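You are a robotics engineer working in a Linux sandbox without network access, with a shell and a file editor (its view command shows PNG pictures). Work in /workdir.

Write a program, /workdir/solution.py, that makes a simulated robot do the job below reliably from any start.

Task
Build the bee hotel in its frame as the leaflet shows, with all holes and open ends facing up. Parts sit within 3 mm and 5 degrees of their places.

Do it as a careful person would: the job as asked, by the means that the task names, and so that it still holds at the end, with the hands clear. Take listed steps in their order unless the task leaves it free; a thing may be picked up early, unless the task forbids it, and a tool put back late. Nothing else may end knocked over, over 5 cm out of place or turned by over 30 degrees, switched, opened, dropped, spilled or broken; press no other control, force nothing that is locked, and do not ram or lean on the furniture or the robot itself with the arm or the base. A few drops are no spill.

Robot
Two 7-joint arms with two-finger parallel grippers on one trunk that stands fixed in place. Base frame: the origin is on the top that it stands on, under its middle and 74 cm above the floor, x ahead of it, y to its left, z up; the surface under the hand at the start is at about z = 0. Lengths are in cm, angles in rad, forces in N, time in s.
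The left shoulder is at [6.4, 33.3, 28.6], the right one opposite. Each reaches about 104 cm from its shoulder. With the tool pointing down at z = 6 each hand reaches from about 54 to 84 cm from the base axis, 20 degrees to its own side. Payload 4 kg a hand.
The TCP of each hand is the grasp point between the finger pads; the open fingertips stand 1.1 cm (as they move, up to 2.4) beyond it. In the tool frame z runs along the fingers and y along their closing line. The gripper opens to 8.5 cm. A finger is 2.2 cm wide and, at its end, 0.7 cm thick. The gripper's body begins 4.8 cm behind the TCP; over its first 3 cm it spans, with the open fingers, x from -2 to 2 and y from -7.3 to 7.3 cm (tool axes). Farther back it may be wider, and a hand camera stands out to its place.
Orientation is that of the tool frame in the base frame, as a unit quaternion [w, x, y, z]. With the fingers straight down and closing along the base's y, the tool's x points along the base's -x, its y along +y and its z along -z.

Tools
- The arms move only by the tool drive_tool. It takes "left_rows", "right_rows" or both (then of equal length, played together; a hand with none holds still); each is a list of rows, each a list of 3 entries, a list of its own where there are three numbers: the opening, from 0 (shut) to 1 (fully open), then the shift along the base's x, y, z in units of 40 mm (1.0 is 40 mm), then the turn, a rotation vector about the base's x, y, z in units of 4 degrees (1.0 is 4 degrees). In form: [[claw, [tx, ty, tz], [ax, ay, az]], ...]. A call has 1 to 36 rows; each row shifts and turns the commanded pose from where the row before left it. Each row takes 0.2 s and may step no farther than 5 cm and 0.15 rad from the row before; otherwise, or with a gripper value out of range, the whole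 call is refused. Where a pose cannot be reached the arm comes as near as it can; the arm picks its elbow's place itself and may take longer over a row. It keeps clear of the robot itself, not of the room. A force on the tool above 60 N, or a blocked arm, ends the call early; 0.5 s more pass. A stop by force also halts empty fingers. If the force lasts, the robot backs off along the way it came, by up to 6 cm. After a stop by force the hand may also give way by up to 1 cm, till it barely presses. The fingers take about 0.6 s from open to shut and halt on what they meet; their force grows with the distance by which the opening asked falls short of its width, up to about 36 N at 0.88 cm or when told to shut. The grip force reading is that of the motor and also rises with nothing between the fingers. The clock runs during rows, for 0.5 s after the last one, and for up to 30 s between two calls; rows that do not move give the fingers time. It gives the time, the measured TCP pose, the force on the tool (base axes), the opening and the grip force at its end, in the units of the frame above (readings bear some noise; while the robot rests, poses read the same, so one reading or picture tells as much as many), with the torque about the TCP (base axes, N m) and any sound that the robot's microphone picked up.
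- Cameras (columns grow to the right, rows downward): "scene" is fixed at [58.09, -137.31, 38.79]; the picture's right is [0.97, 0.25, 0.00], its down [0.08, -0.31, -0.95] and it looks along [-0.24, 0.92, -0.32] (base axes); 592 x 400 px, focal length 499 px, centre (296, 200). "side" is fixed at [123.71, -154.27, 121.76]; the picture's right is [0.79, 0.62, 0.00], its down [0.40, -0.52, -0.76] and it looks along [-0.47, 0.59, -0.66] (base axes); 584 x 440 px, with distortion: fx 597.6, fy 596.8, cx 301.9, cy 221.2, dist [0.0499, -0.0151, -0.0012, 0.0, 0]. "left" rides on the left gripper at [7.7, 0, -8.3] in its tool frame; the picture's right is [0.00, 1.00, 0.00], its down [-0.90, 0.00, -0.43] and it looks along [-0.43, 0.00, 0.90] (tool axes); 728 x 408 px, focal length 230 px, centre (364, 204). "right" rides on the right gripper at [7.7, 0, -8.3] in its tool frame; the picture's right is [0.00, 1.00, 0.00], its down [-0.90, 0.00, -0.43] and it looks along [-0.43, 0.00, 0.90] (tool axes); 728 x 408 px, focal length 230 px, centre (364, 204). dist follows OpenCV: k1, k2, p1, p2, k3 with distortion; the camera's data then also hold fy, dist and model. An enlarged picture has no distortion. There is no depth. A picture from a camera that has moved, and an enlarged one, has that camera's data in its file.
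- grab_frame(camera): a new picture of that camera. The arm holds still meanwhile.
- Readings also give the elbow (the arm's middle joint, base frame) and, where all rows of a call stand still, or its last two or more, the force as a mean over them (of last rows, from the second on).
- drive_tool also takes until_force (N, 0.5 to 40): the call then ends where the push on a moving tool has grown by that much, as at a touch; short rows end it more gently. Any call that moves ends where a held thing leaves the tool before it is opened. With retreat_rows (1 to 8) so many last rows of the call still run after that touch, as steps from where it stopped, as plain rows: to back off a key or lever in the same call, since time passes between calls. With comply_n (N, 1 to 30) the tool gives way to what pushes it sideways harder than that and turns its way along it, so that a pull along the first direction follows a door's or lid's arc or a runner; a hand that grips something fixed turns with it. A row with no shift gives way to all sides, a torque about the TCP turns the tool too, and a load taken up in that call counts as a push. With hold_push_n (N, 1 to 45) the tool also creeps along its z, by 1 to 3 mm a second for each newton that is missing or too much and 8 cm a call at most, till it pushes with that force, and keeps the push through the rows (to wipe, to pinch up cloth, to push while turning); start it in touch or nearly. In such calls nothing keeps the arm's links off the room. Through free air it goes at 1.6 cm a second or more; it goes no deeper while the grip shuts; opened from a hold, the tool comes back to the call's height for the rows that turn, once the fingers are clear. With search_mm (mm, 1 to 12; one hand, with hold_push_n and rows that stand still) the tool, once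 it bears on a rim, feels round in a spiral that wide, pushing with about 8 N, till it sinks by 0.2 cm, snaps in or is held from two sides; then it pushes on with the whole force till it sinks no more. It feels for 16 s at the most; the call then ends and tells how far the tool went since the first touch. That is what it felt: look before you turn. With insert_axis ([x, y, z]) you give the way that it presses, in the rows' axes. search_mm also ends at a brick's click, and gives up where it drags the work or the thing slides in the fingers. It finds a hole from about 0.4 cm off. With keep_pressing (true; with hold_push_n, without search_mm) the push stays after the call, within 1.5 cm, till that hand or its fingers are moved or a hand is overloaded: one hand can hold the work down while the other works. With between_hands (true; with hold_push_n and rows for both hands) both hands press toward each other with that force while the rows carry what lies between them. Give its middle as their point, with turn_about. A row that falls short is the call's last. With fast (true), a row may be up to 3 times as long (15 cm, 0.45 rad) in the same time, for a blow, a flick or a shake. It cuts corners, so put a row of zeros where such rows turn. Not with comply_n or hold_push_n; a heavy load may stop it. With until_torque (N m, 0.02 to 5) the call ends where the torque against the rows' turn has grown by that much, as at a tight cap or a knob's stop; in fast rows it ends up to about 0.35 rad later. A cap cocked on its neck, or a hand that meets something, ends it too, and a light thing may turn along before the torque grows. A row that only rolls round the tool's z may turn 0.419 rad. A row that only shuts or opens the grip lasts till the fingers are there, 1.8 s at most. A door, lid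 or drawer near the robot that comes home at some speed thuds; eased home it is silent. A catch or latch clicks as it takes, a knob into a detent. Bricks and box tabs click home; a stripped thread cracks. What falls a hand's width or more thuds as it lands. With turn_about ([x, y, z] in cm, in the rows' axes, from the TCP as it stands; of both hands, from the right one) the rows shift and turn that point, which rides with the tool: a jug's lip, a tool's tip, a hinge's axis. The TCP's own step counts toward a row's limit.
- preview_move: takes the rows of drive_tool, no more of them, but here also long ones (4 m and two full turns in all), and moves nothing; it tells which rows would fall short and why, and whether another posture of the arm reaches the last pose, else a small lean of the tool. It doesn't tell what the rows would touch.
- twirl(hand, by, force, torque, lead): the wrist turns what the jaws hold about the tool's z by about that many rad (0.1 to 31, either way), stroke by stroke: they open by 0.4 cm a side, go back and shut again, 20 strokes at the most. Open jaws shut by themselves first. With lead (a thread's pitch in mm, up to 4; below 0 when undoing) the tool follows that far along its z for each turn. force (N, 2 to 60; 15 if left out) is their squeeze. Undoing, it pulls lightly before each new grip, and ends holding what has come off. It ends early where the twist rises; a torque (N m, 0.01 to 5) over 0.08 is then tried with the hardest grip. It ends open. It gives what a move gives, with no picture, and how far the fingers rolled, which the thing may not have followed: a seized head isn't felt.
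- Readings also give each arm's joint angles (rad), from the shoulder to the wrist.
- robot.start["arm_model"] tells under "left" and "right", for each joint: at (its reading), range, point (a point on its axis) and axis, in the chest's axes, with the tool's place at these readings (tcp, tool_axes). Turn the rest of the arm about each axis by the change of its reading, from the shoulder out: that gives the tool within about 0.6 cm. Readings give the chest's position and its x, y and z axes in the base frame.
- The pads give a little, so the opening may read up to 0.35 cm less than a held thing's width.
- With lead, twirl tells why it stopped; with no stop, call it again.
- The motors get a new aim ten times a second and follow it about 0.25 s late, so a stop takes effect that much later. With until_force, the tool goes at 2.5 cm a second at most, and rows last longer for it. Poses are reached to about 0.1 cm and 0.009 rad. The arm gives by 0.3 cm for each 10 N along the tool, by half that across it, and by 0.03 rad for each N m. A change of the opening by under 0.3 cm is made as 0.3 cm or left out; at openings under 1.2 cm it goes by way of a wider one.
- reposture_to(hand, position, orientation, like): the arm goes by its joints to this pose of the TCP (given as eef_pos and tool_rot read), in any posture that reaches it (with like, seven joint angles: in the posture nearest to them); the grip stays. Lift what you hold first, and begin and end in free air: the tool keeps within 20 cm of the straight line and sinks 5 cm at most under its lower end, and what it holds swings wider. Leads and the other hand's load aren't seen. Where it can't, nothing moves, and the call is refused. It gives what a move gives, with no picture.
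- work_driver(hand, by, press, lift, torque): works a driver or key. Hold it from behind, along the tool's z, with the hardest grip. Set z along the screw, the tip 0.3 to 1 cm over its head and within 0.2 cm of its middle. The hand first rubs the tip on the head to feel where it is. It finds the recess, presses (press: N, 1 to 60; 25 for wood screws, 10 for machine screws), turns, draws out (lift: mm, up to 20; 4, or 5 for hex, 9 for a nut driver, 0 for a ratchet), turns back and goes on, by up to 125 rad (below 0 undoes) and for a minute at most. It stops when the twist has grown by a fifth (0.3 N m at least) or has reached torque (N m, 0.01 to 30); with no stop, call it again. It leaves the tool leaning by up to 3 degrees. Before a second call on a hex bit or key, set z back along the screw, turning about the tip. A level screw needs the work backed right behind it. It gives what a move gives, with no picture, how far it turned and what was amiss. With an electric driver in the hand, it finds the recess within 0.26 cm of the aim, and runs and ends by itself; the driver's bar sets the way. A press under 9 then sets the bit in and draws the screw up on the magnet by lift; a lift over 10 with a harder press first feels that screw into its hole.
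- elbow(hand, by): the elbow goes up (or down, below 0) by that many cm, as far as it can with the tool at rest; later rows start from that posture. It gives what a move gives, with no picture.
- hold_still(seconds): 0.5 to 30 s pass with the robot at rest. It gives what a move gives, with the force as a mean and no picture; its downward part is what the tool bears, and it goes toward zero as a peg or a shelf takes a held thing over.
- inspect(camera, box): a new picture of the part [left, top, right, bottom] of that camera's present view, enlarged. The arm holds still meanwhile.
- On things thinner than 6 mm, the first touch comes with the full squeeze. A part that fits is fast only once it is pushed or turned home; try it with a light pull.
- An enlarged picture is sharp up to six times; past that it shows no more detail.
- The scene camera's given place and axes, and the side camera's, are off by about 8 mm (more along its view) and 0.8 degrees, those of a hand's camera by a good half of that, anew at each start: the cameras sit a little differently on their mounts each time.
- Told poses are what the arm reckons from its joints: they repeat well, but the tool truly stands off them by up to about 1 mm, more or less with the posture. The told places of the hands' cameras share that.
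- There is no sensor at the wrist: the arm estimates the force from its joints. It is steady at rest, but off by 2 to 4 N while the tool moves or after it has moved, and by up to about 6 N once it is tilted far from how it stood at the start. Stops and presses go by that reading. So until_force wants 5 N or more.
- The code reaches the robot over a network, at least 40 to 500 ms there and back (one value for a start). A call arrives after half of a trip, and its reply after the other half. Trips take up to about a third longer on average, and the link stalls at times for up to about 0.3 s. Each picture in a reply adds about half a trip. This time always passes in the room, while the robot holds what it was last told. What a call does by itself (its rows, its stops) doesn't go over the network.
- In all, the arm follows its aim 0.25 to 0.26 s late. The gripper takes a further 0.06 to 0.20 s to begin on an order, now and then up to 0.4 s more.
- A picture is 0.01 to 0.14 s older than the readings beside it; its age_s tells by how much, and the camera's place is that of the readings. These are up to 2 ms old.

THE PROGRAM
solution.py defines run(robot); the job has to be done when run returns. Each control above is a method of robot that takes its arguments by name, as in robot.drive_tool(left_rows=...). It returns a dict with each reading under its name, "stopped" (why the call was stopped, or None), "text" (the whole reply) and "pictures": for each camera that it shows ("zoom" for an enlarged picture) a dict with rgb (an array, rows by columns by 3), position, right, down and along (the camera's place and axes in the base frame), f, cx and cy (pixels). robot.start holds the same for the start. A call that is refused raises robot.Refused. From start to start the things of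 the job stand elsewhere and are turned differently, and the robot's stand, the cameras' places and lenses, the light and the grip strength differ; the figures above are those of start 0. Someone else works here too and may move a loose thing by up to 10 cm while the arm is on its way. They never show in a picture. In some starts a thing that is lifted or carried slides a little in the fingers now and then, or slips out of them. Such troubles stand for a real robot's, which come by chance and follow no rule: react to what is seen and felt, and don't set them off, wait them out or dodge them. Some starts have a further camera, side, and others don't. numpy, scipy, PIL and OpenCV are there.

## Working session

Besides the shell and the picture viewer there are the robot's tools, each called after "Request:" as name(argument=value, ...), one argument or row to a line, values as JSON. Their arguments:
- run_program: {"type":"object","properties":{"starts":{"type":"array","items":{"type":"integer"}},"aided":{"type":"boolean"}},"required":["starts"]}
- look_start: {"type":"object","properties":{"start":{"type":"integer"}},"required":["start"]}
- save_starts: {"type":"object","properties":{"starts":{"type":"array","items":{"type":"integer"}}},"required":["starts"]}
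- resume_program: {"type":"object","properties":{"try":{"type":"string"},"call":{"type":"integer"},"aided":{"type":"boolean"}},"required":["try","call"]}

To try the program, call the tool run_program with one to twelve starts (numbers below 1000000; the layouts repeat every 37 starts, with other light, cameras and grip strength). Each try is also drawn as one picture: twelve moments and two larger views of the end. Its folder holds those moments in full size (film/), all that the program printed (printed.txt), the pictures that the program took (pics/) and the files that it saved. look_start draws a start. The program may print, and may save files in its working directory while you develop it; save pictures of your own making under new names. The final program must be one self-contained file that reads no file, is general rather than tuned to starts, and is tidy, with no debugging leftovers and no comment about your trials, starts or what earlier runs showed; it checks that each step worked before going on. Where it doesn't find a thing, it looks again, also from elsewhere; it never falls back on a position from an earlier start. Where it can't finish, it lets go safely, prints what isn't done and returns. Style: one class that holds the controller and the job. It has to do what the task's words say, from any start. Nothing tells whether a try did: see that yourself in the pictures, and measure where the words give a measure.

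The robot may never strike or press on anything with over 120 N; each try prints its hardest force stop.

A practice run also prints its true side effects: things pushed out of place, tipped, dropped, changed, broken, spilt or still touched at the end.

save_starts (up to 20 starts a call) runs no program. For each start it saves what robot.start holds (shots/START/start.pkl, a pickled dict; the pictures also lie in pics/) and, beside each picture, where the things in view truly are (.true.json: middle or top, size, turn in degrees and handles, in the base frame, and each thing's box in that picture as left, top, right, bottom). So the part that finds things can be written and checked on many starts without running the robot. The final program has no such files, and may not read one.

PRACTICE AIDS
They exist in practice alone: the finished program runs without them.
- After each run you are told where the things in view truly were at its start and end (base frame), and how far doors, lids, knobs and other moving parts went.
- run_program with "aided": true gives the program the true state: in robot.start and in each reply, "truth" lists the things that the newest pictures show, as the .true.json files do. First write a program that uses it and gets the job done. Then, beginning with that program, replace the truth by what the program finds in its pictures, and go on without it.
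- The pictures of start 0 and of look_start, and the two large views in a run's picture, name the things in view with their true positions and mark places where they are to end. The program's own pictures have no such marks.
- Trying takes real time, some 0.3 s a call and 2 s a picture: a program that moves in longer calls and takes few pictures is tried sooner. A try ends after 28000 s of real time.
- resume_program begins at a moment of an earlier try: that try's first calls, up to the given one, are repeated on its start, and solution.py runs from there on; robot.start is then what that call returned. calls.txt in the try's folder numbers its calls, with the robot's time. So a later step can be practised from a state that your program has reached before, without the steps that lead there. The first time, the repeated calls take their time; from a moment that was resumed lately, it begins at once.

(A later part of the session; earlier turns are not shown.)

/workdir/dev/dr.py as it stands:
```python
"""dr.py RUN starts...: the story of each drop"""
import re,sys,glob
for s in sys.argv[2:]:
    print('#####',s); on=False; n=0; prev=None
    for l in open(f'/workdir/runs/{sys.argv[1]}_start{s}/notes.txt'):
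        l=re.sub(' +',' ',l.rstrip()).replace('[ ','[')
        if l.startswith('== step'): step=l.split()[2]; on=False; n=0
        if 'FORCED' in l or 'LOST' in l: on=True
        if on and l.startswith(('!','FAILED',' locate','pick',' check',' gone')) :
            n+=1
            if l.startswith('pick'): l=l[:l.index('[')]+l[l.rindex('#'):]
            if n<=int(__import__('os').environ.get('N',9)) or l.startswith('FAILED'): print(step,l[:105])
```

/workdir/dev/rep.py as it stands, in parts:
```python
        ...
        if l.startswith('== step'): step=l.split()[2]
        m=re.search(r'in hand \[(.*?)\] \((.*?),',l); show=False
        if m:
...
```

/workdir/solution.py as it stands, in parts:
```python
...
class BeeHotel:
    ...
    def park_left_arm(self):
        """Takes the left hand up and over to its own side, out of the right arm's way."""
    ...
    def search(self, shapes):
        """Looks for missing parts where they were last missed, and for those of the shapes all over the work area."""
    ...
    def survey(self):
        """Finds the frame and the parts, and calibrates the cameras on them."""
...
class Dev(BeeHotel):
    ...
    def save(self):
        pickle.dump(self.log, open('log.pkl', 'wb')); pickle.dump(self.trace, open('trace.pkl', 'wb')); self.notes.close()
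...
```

View /workdir/dev/m1.png

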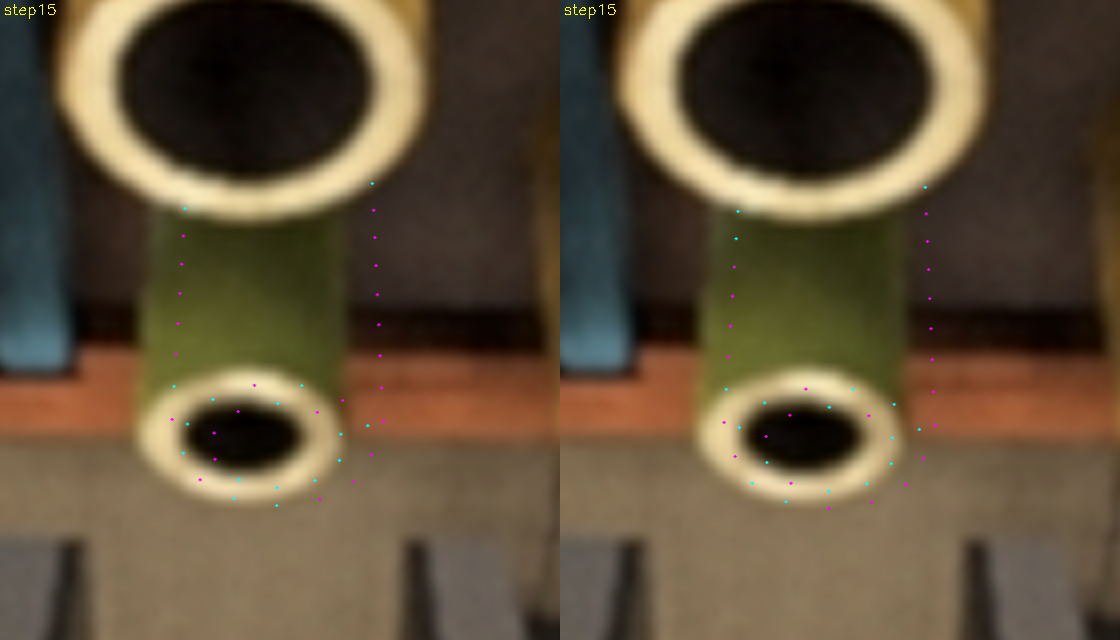

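```bash
cd /workdir/dev; N=12 python3 dr.py 027 89 | cut -c1-170 | head -50; echo; python3 rep.py 027 87 | cut -c1-120 | awk '{c[$1]++; if (c[$1]<14) print}' | head -60; grep "== step" ../runs/027_start87/notes.txt
```

```text
##### 89
6  locate lacewing block [37.4 -40.7 7.89] [0. 0.81 0.58] 0.26 #96
6  locate lacewing block [37.14 -49.64 3.73] [-0.99 0.04 0.1 ] 0.17 #104
6  locate lacewing block [36.92 -50.21 5.25] [-1. -0.02 0.01] 0.41 #108
6  locate lacewing block [36.85 -49.84 4.89] [-1. -0. -0.02] 0.36 #112
6 ! unwind [-1.84 0.36 -1.87 2.07 0.37 1.2 0.88] #112
6  locate lacewing block [-1.66 -85.14 5.76] [-0.59 -0.11 0.8 ] -7.06 #120
6  locate lacewing block [0.73 -78.91 9.99] [0.26 -0.23 0.94] -7.06 #124
6  locate lacewing block [36.79 -39.37 5.79] [0. 0.75 0.66] 0.25 #132
6  locate lacewing block [36.56 -40.57 3.81] [-0.01 0.96 -0.27] 0.34 #136
6 FAILED RuntimeError('the lacewing block was not found') #136

##### 87
0  in hand [ 0.13 0.09 0.3 -1.13 0.58 -0.06] (0.88,90) (0.91,214) SLID #20
0  seated 4.91 [-0.06 0.05 5.21 0.41 -0.63 0.24] #22
0  entry 0.49 [-0.1 -0.05 -0.41 0.01 0.52 -0.03] #24
0  entry 0.47 [-0.08 -0.03 -0.43 0.12 0.3 -0.17] #28
0  seated 4.87 [-0.05 -0.04 5.17 -0.04 -0.58 0.27] #34
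0  in hand [-0.01 0.13 0.24 -1.5 -2.45 -0.11] (0.84,83) (0.93,214) #36
0  seated 4.94 [-0.08 -0.02 5.24 0.17 -0.15 0.15] #38
0  in hand [-0.14 0.12 0.18 -1.46 -4.18 -0.08] (0.87,86) (0.92,212) #40
0  entry 0.50 [-0.11 -0.09 -0.4 0. 0.54 -0.22] #40
0  seated 2.75 [ 0.13 -0.03 3.05 -0.03 -0.41 0.02] #46
0  in hand [ -1. 0.08 -0.22 -1.33 -19.66 0.02] (0.82,90) (0.98,194) SLID #48
0  seated 2.74 [ 0.27 -0.04 3.05 -0.05 -0.88 0.45] #50
0  in hand [ -1.75 0.05 -0.84 -1.11 -35.7 -0.15] (0.80,90) (0.96,179) SLID #52
2  in hand [ 0.15 -0.01 0.16 -0.02 -0.68 0.02] (0.69,57) (0.97,62) SLID #516
3  in hand [ 0.01 0. 0.37 -0.07 -1.42 -0.04] (0.79,56) (1.00,82) SLID #531
5  in hand [-0.02 -0.04 0.02 0.21 0.34 0.13] (0.92,186) (0.55,181) SLID #559
7  seen cane plate [-0.04 0.02 -0.02] (0.72,254) #579
7  in hand [-0.04 -0.02 -0.05 0.18 -0.15 0.05] (0.72,256) (0.30,328) #581
7  in hand [-0.12 0.1 0.15 -0.56 -0.84 -0.15] (0.71,249) (0.90,346) #583
7  in hand [-0.15 0.05 0.17 0.54 -0.91 -0.07] (0.69,247) (0.91,202) #587
7  in hand [-0.17 0.07 0.17 -0.47 -1.76 -0.3 ] (0.66,244) (0.91,189) #595
9  in hand [-0.03 -0.07 -0.1 0.32 -0.55 0. ] (0.94,84) (0.80,54) SLID #617
11  in hand [ 0.66 0.09 -0.45 -0.41 3.5 0.16] (0.67,86) (0.88,69) #637
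11  in hand [ 0.78 0.01 -0.45 -0.17 5.31 0.07] (0.90,64) (0.80,48) #643
12  in hand [-0.81 -0.03 0.21 0.09 -3.65 0. ] (0.86,64) (0.92,53) SLID #648
12  in hand [-0.32 -0.09 0.13 0.38 -1.17 0.02] (0.90,69) (0.85,48) #650
15  entry 0.54 [ 0.03 -0.08 -0.36 -0.32 -0.04 -0.06] #703
18 ! unwind [ 0.5 0.44 1.34 1.98 -0.48 1.1 -2.09] #748
== step 0 t 42.10 #12
== step 1 t 2429.20 #497
== step 2 t 2490.90 #512
== step 3 t 2541.60 #525
== step 4 t 2606.10 #536
== step 5 t 2663.60 #549
== step 6 t 2728.10 #566
== step 7 t 2784.00 #577
== step 8 t 2875.30 #596
== step 9 t 2939.60 #609
== step 10 t 2994.00 #620
== step 11 t 3049.00 #631
== step 12 t 3122.80 #644
== step 13 t 3208.30 #659
== step 14 t 3292.80 #674
== step 15 t 3374.10 #691
== step 16 t 3456.10 #710
== step 17 t 3510.40 #725
== step 18 t 3558.40 #736
```

```bash
cd /workdir; cat src/d_carry.py
```

```text
# ---------------------------------------------------------------- maps of the bench
# Maps cover the work area: heights in cells of half a cm, all others in cells of one cm.

WORK_AREA = np.array([(-4.0, -96.0), (70.0, 14.0)])
MAP_X, MAP_Y = np.meshgrid(*(np.arange(low, high) for low, high in WORK_AREA.T))


def around(spot, reach):
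    return spot[:2] - reach, spot[:2] + reach


def holder_of(parts):
    """A box round parts that stands for the rack or stand that holds them."""
    points = np.vstack([corners_of(part)[:, :2] for part in parts]).astype(np.float32)
    middle, size, yaw = cv2.minAreaRect(points)
    outline = cv2.boxPoints((middle, (size[0] + 4.4, size[1] + 4.4), yaw))
    return obstacle([solid(outline, 0, parts[0].shape.holder)], np.eye(4))


def height_map(things, margin):
    """The height of the things, each widened by the margin."""
    heights = np.zeros(2 * np.array(MAP_X.shape), np.float32)
    bodies = [apply(other.pose, body.corners) for other in things for body in other.shape.solids]
    for corners in sorted(bodies, key=lambda c: c[:, 2].max()):
        cells = np.round(2 * (corners[:, :2] - WORK_AREA[0])).astype(np.int32)
        cv2.fillConvexPoly(heights, cv2.convexHull(cells), corners[:, 2].max())
    return cv2.dilate(heights, cv2.getStructuringElement(cv2.MORPH_ELLIPSE, (1 + 2 * round(2 * margin),) * 2))


def height_at(heights, points):
    return sample(heights, 2 * (points[..., :2] - WORK_AREA[0]))


def off_bench_map(things):
    """How far each cell lies outside the area that the things span, which is surely on the bench."""
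    points = np.vstack([corners_of(item)[:, :2] for item in things]) - WORK_AREA[0]
    outside = cv2.fillConvexPoly(np.ones(MAP_X.shape, np.uint8), cv2.convexHull(np.round(points).astype(np.int32)), 0)
    return cv2.distanceTransform(outside, cv2.DIST_L2, 3)


def lift_map(heights, load):
    """How far a load of points must be lifted, when shifted to each cell, to clear the heights."""
    load = load[np.argsort(load[:, 2])]
    cells, lowest = np.unique(np.round(2 * load[:, :2]).astype(int), axis=0, return_index=True)
    border, (rows, columns) = np.abs(cells).max(), heights.shape
    padded, lift = np.pad(heights, border), np.full(MAP_X.shape, -np.inf)
    for (x, y), z in zip(cells + border, load[lowest, 2]):
        np.maximum(lift, padded[y:y + rows:2, x:x + columns:2] - z, out=lift)
    return lift


def strain_map(tool, lift):
    """The arm's strain when the tool is shifted to each cell and lifted; the column's near side counts too."""
    shifts = np.dstack([MAP_X, MAP_Y, lift])
    radius = np.linalg.norm((shifts + tool[:3, 3] - SHOULDER)[..., :2], axis=2)
    return strain(tool, shifts) + 0.3 * np.maximum(22 - radius, 0)


def load_points(shape, grip):
    """Points on a held part and on the gripper, in the part's axes."""
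    body = [shape.edges[:, :3] * (scale, scale, 1) for scale in (0.4, 0.7, 1.0)]
    return np.vstack([*body, apply(grip, gripper_points(gap_for(shape, grip)))])


def cheapest_cells(lifts, tolls, start, end):
    """The cells (layer, row, column) of the cheapest way through a stack of maps; climbing costs too."""
    numbers = np.arange(lifts.size).reshape(lifts.shape)
    strides, lifts, tolls = np.array(numbers.strides) // numbers.itemsize, lifts.ravel(), tolls.ravel()
    links = []
    for step in ((1, 0, 0), (0, 1, 0), (0, 0, 1), (0, 1, 1), (0, 1, -1)):
        here = numbers[:len(numbers) - step[0], 1:-1, 1:-1].ravel()
        there = here + strides @ step
        links.append((np.linalg.norm(step) * (tolls[here] + tolls[there]) / 2
                      + 1.5 * np.abs(lifts[here] - lifts[there]), here, there))
    costs, here, there = np.hstack(links)
    graph = coo_matrix((costs, (here.astype(int), there.astype(int))), shape=(lifts.size,) * 2)
    onward = dijkstra(graph, directed=False, indices=numbers[end], return_predecessors=True)[1]
    way = [numbers[start]]
    while onward[way[-1]] >= 0:
        way.append(onward[way[-1]])
    return np.unravel_index(way, numbers.shape)


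def low_way(shape, grip, start, goal, heights, off_bench):
    """Upright poses of a held part, resting on the heights, that lead from above the start to above the goal.

    The way keeps low, over the bench and within the arm's reach.
    """
    load, yaw = load_points(shape, grip), heading(start[:, 0])
    turn = (to_polar(goal @ grip) - to_polar(start @ grip))[[1, 3]].sum()
    turn += (heading(goal[:, 0]) - yaw - turn + 180) % 360 - 180
    yaws = np.linspace(yaw, yaw + turn, int(abs(turn) / 7) + 2)
    lifts = np.array([lift_map(heights, apply(level(yaw=angle), load)) for angle in yaws])
    strains = np.array([strain_map(level(yaw=angle) @ grip, lift) for angle, lift in zip(yaws, lifts)])
    cells = [np.round(where[:2, 3] - WORK_AREA[0]).astype(int)[::-1] for where in (start, goal)]
    cells = np.clip(cells, 1, np.array(MAP_X.shape) - 2)
    way = cheapest_cells(lifts, 1 + 0.5 * lifts + 0.4 * off_bench + 8 * strains, (0, *cells[0]), (-1, *cells[1]))
    way = [level(MAP_X[r, c], MAP_Y[r, c], lifts[n, r, c], yaws[n]) for n, r, c in zip(*way)]
    way[0][:2, 3], way[-1][:2, 3] = start[:2, 3], goal[:2, 3]
    return way


def along_slot(shape, grip, start, goal, rack, heights):
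    """Upright poses of a held board, resting on the heights, that lead along its slot till it is out of the rack."""
    box, load = rack.shape.solids[0], load_points(shape, grip)
    end = np.argmax(box.normals @ start[:3, 0] * dot(start[:3, 0], (goal - start)[:3, 3]))
    length = box.offsets[end] - dot(box.normals[end], start[:3, 3]) + shape.length / 2
    way = [level(*(start[:3, 3] + d * box.normals[end])[:2], 0, heading(start[:, 0])) for d in np.arange(length + 2.5)]
    lifts = [np.max(height_at(heights, apply(where, load)[None]) - load[:, 2]) for where in way]
    return [nudged(where, UP * max(lift, shape.seat)) for where, lift in zip(way, lifts)]


# ---------------------------------------------------------------- fallen parts

def likeness(view, shape, known):
    """How near each pixel's colour is to the shape's; zero on the known parts of that shape."""
    near = np.exp(-(off_tint(view.image, shape) / 0.25) ** 2).astype(np.float32)
    for part in known:
        pixels, depth = project(view, corners_of(part))
        if part.shape is shape and depth.min() > 3:
            cv2.fillConvexPoly(near, cv2.convexHull(np.round(pixels).astype(np.int32)), 0.0)
    return near


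def agreement(shape, turns, middles, view, colours, field):
    """For many poses of a shape about its middle, how well a view's colours and edge field agree with it."""
    def pixels_of(points):
        return project(view, (points - shape.middle) @ turns.transpose(0, 2, 1) + middles[:, None])[0]

    colour = sample(colours, pixels_of(shape.core)).mean(axis=1)
    edges = shape.edges[::len(shape.edges) // 140 * 2 + 1]
    tangents, first, second, rounding = edges[:, 3:6], edges[:, 6:9], edges[:, 9:12], edges[:, 12:]
    to_eye = (view.pose[:3, 3] - middles)[:, None] @ turns + shape.middle - edges[:, :3]
    faceless = ~first.any(axis=1)
    seen = faceless | (dot(to_eye, first) > 0) | (dot(to_eye, second) > 0)
    points = edges[:, :3] + rounding * unit(first + second + faceless[:, None] * np.cross(tangents, to_eye))
    pixels = pixels_of(points)
    along = unit(pixels_of(points + 0.01 * tangents) - pixels)
    return colour + np.sum(seen * dot(sample(field, pixels), doubled(along)), axis=1) / (seen.sum(axis=1) + 1)


def scattered(shape, area, heights, random, count=24000):
    """Turns and middles of parts strewn over the area, half of them askew, on the bench or on the heights."""
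    quarters = Rotation.from_euler("xyz", 90 * random.integers(0, 4, (count, 3)), degrees=True)
    askew = Rotation.from_rotvec(random.normal(0, 0.5, (count, 3)) * random.integers(0, 2, (count, 1)))
    turns = Rotation.from_rotvec(UP * random.uniform(0, 2 * np.pi, (count, 1))) * askew * quarters
    places = random.uniform(*area, (count, 2))
    rests = height_at(heights, places[None])[0] * np.clip(random.uniform(-0.5, 1.5, count), 0, 1)
    return turns, np.c_[places, rests + half_height(shape, turns.as_matrix())]


def tumbled(part, heights, random, count=8000):
    """Turns and middles of parts that fell from the part's pose, onto the bench or the heights, and tipped a little."""
    size = random.uniform(0.1, 1, (count, 1))
    tips = Rotation.from_rotvec(size * random.normal(0, (0.8, 0.8, 0.4), (count, 3)))
    turns = tips * Rotation.from_matrix(part.pose[:3, :3])
    places = middle_of(part)[:2] + size * random.normal(0, 5, (count, 2))
    rests = height_at(heights, places[None])[0] + half_height(part.shape, turns.as_matrix())
    return turns, np.c_[places, np.where(random.integers(0, 2, count), rests, random.uniform(0, 11, count))]


def half_height(shape, turns):
    """How far the turned shape reaches down from its middle."""
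    return -(turns[..., 2, :] @ (shape.solids[0].corners - shape.middle).T).min(axis=-1)


def likely_poses(views, shape, swarm, heights, known, random):
    """Poses at which the views may show a part; a swarm of turns and middles closes in on them."""
    images = [(likeness(view, shape, known), edge_field(view.image)) for view in views]

    def scores(turns, middles):
        matrices = turns.as_matrix()
        middles[:, 2] = np.maximum(middles[:, 2], half_height(shape, matrices))
        core = (shape.core - shape.middle) @ matrices.transpose(0, 2, 1) + middles[:, None]
        buried = np.mean(core[..., 2] < height_at(heights, core) - 0.3, axis=1)
        return np.mean([agreement(shape, matrices, middles, *layer) for layer in layers], axis=0) - 0.7 * buried

    turns, middles = swarm
    for stride, blur, kept in ((1.3, 3.2, 600), (1.0, 2.8, 300), (0.7, 2.3, 120), (0.4, 1.7, 40), (0.2, 1.2, 12)):
        layers = [(view, *(cv2.GaussianBlur(image, (0, 0), blur) for image in pair)) for view, pair in zip(views, images)]
        batches = [scores(turns[i:i + 2000], middles[i:i + 2000]) for i in range(0, len(middles), 2000)]
        best = np.argsort(-np.concatenate(batches))[:kept]
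        for _ in range(8):
            parents = np.tile(best, 1200 // kept)
            steps = random.normal(0, stride, (len(parents), 6)) * random.uniform(0, 1, (len(parents), 1))
            steps[:kept] = 0
            turns = Rotation.from_rotvec(0.25 * steps[:, 3:]) * turns[parents]
            middles = middles[parents] + steps[:, :3]
            best = scores(turns, middles).reshape(-1, kept).argmax(axis=0) * kept + np.arange(kept)
        turns, middles = turns[best], middles[best]
    return [pose(middle, np.degrees(turn)) @ pose(-shape.middle) for turn, middle in zip(turns.as_rotvec(), middles)]


def twins(shape, where):
    """The poses in which a part fills about the same room as at this one."""
    turns = [(0, 0, 0), (180, 0, 0), (0, 180, 0), (0, 0, 180)]
    turns += [(0, 90, 0), (0, -90, 0)] * (shape is DIVIDER) + [(0, 0, 90)] * (shape.grip_step == 90)
    return [where @ pose(shape.middle, turn) @ pose(-shape.middle) for turn in turns]


def openness(views, part, things):
    """Near 1 where the views show a part's holes at its top or none at its foot, near -1 where it is the other way round."""
    votes, core = [0.0], apply(part.pose, part.shape.core)
    for view, (height, sign) in product(views, ((part.shape.top, 1), (0, -1)) * bool(part.shape.holes)):
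        holes = apply(part.pose, [(x, y, height) for x, y in part.shape.holes])
        facing = sign * dot(unit(view.pose[:3, 3] - holes[0]), part.pose[:3, 2])
        if facing > 0.2 and in_sight(view, holes, things).all():
            hole, body = (np.median(sample(view.image, project(view, spots)[0][None]).sum(axis=2)) for spots in (holes, core))
            votes.append(sign * facing * np.clip(3 - 6 * hole / (body + 1), -1, 1))
    return np.clip(3 * sum(votes), -1, 1)


def bite(shape, grip):
    """The area, in square cm, over which a pad bears on the part; on a round one, along a narrow band."""
    x, z = np.meshgrid(span(1.0, 0.1), fingertip(gap_for(shape, grip)) - np.arange(0.1, 3.0, 0.1))
    pad = apply(grip, np.c_[x.ravel(), np.zeros(x.size), z.ravel()])
    half = np.array([shape.length, shape.width]) / 2 if shape.symmetry else 0.15
    return 0.01 * np.sum(np.all(np.abs(pad[:, :2]) < half, axis=1) & (np.abs(2 * pad[:, 2] - shape.height) < shape.height))


def grips_from_all_sides(part):
    """Yields (cost, grip) for tool poses, in a part's axes, that come at it from above however it lies.

    Those cost least in which the part can then be stood upright.
    """
    shape = part.shape
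    for turn, lean in product(range(0, 360, min(shape.grip_step, 90)), range(-140, 141, 10)):
        axes = level(yaw=turn) @ pose(turn=(0, -lean, 0)) @ TOOL_DOWN
        slant, gap = tilt(part.pose @ axes @ TOOL_DOWN), gap_for(shape, axes)
        if slant > 52 or gap > 7.0:
            continue
        for share, depth in product((0.25, 0.5, 0.75), np.arange(-2.1, 1.6, 0.15)):
            grip = level(z=share * shape.height) @ axes @ level(z=depth - fingertip(gap))
            area, stands = bite(shape, grip), abs(lean) < 58 and apply(grip, gripper_points(gap))[:, 2].min() > 0.3
            if area > 0.2 and apply(inverse(grip), shape.solids[0].corners)[:, 2].min() > -4.3:
                askew = abs((part.pose @ axes)[2, 1])
                yield 1 / min(area, 1.5) + 0.03 * (slant + abs(lean)) + 5 * askew + 6 * (not stands), grip


def free_spot(shape, grip, heights, tolls):
    """The best pose in which to set a held part down on the bench: upright, or else lying handy for standing it up."""
    across = level(yaw=90 - heading(grip[:, 1]))
    best = (np.inf, None)
    for tip, yaw in product((0, 90, -90), range(0, 360, 15)):
        rest = level(yaw=yaw) @ pose(turn=(0, tip, 0)) @ across @ pose(-shape.middle)
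        rest = nudged(rest, UP * half_height(shape, rest[:3, :3]))
        tools = [rest @ grip]
        if tip:
            tools.append(level(z=3.0, yaw=heading(rest[:, 2])) @ pose(turn=(0, 45, 0)) @ TOOL_DOWN)
        slant = tilt(tools[0] @ TOOL_DOWN)
        if slant < 62:
            load = np.vstack([apply(rest, load_points(shape, inverse(rest) @ tool)) for tool in tools])
            lift = np.maximum(lift_map(heights, load), 0)
            costs = tolls + 15 * (lift + bool(tip)) + 8 * sum(strain_map(tool, lift) for tool in tools)
            cell = np.unravel_index(costs.argmin(), costs.shape)
            if costs[cell] < best[0]:
                best = costs[cell], nudged(rest, (MAP_X[cell], MAP_Y[cell], lift[cell]))
    return best[1]
```

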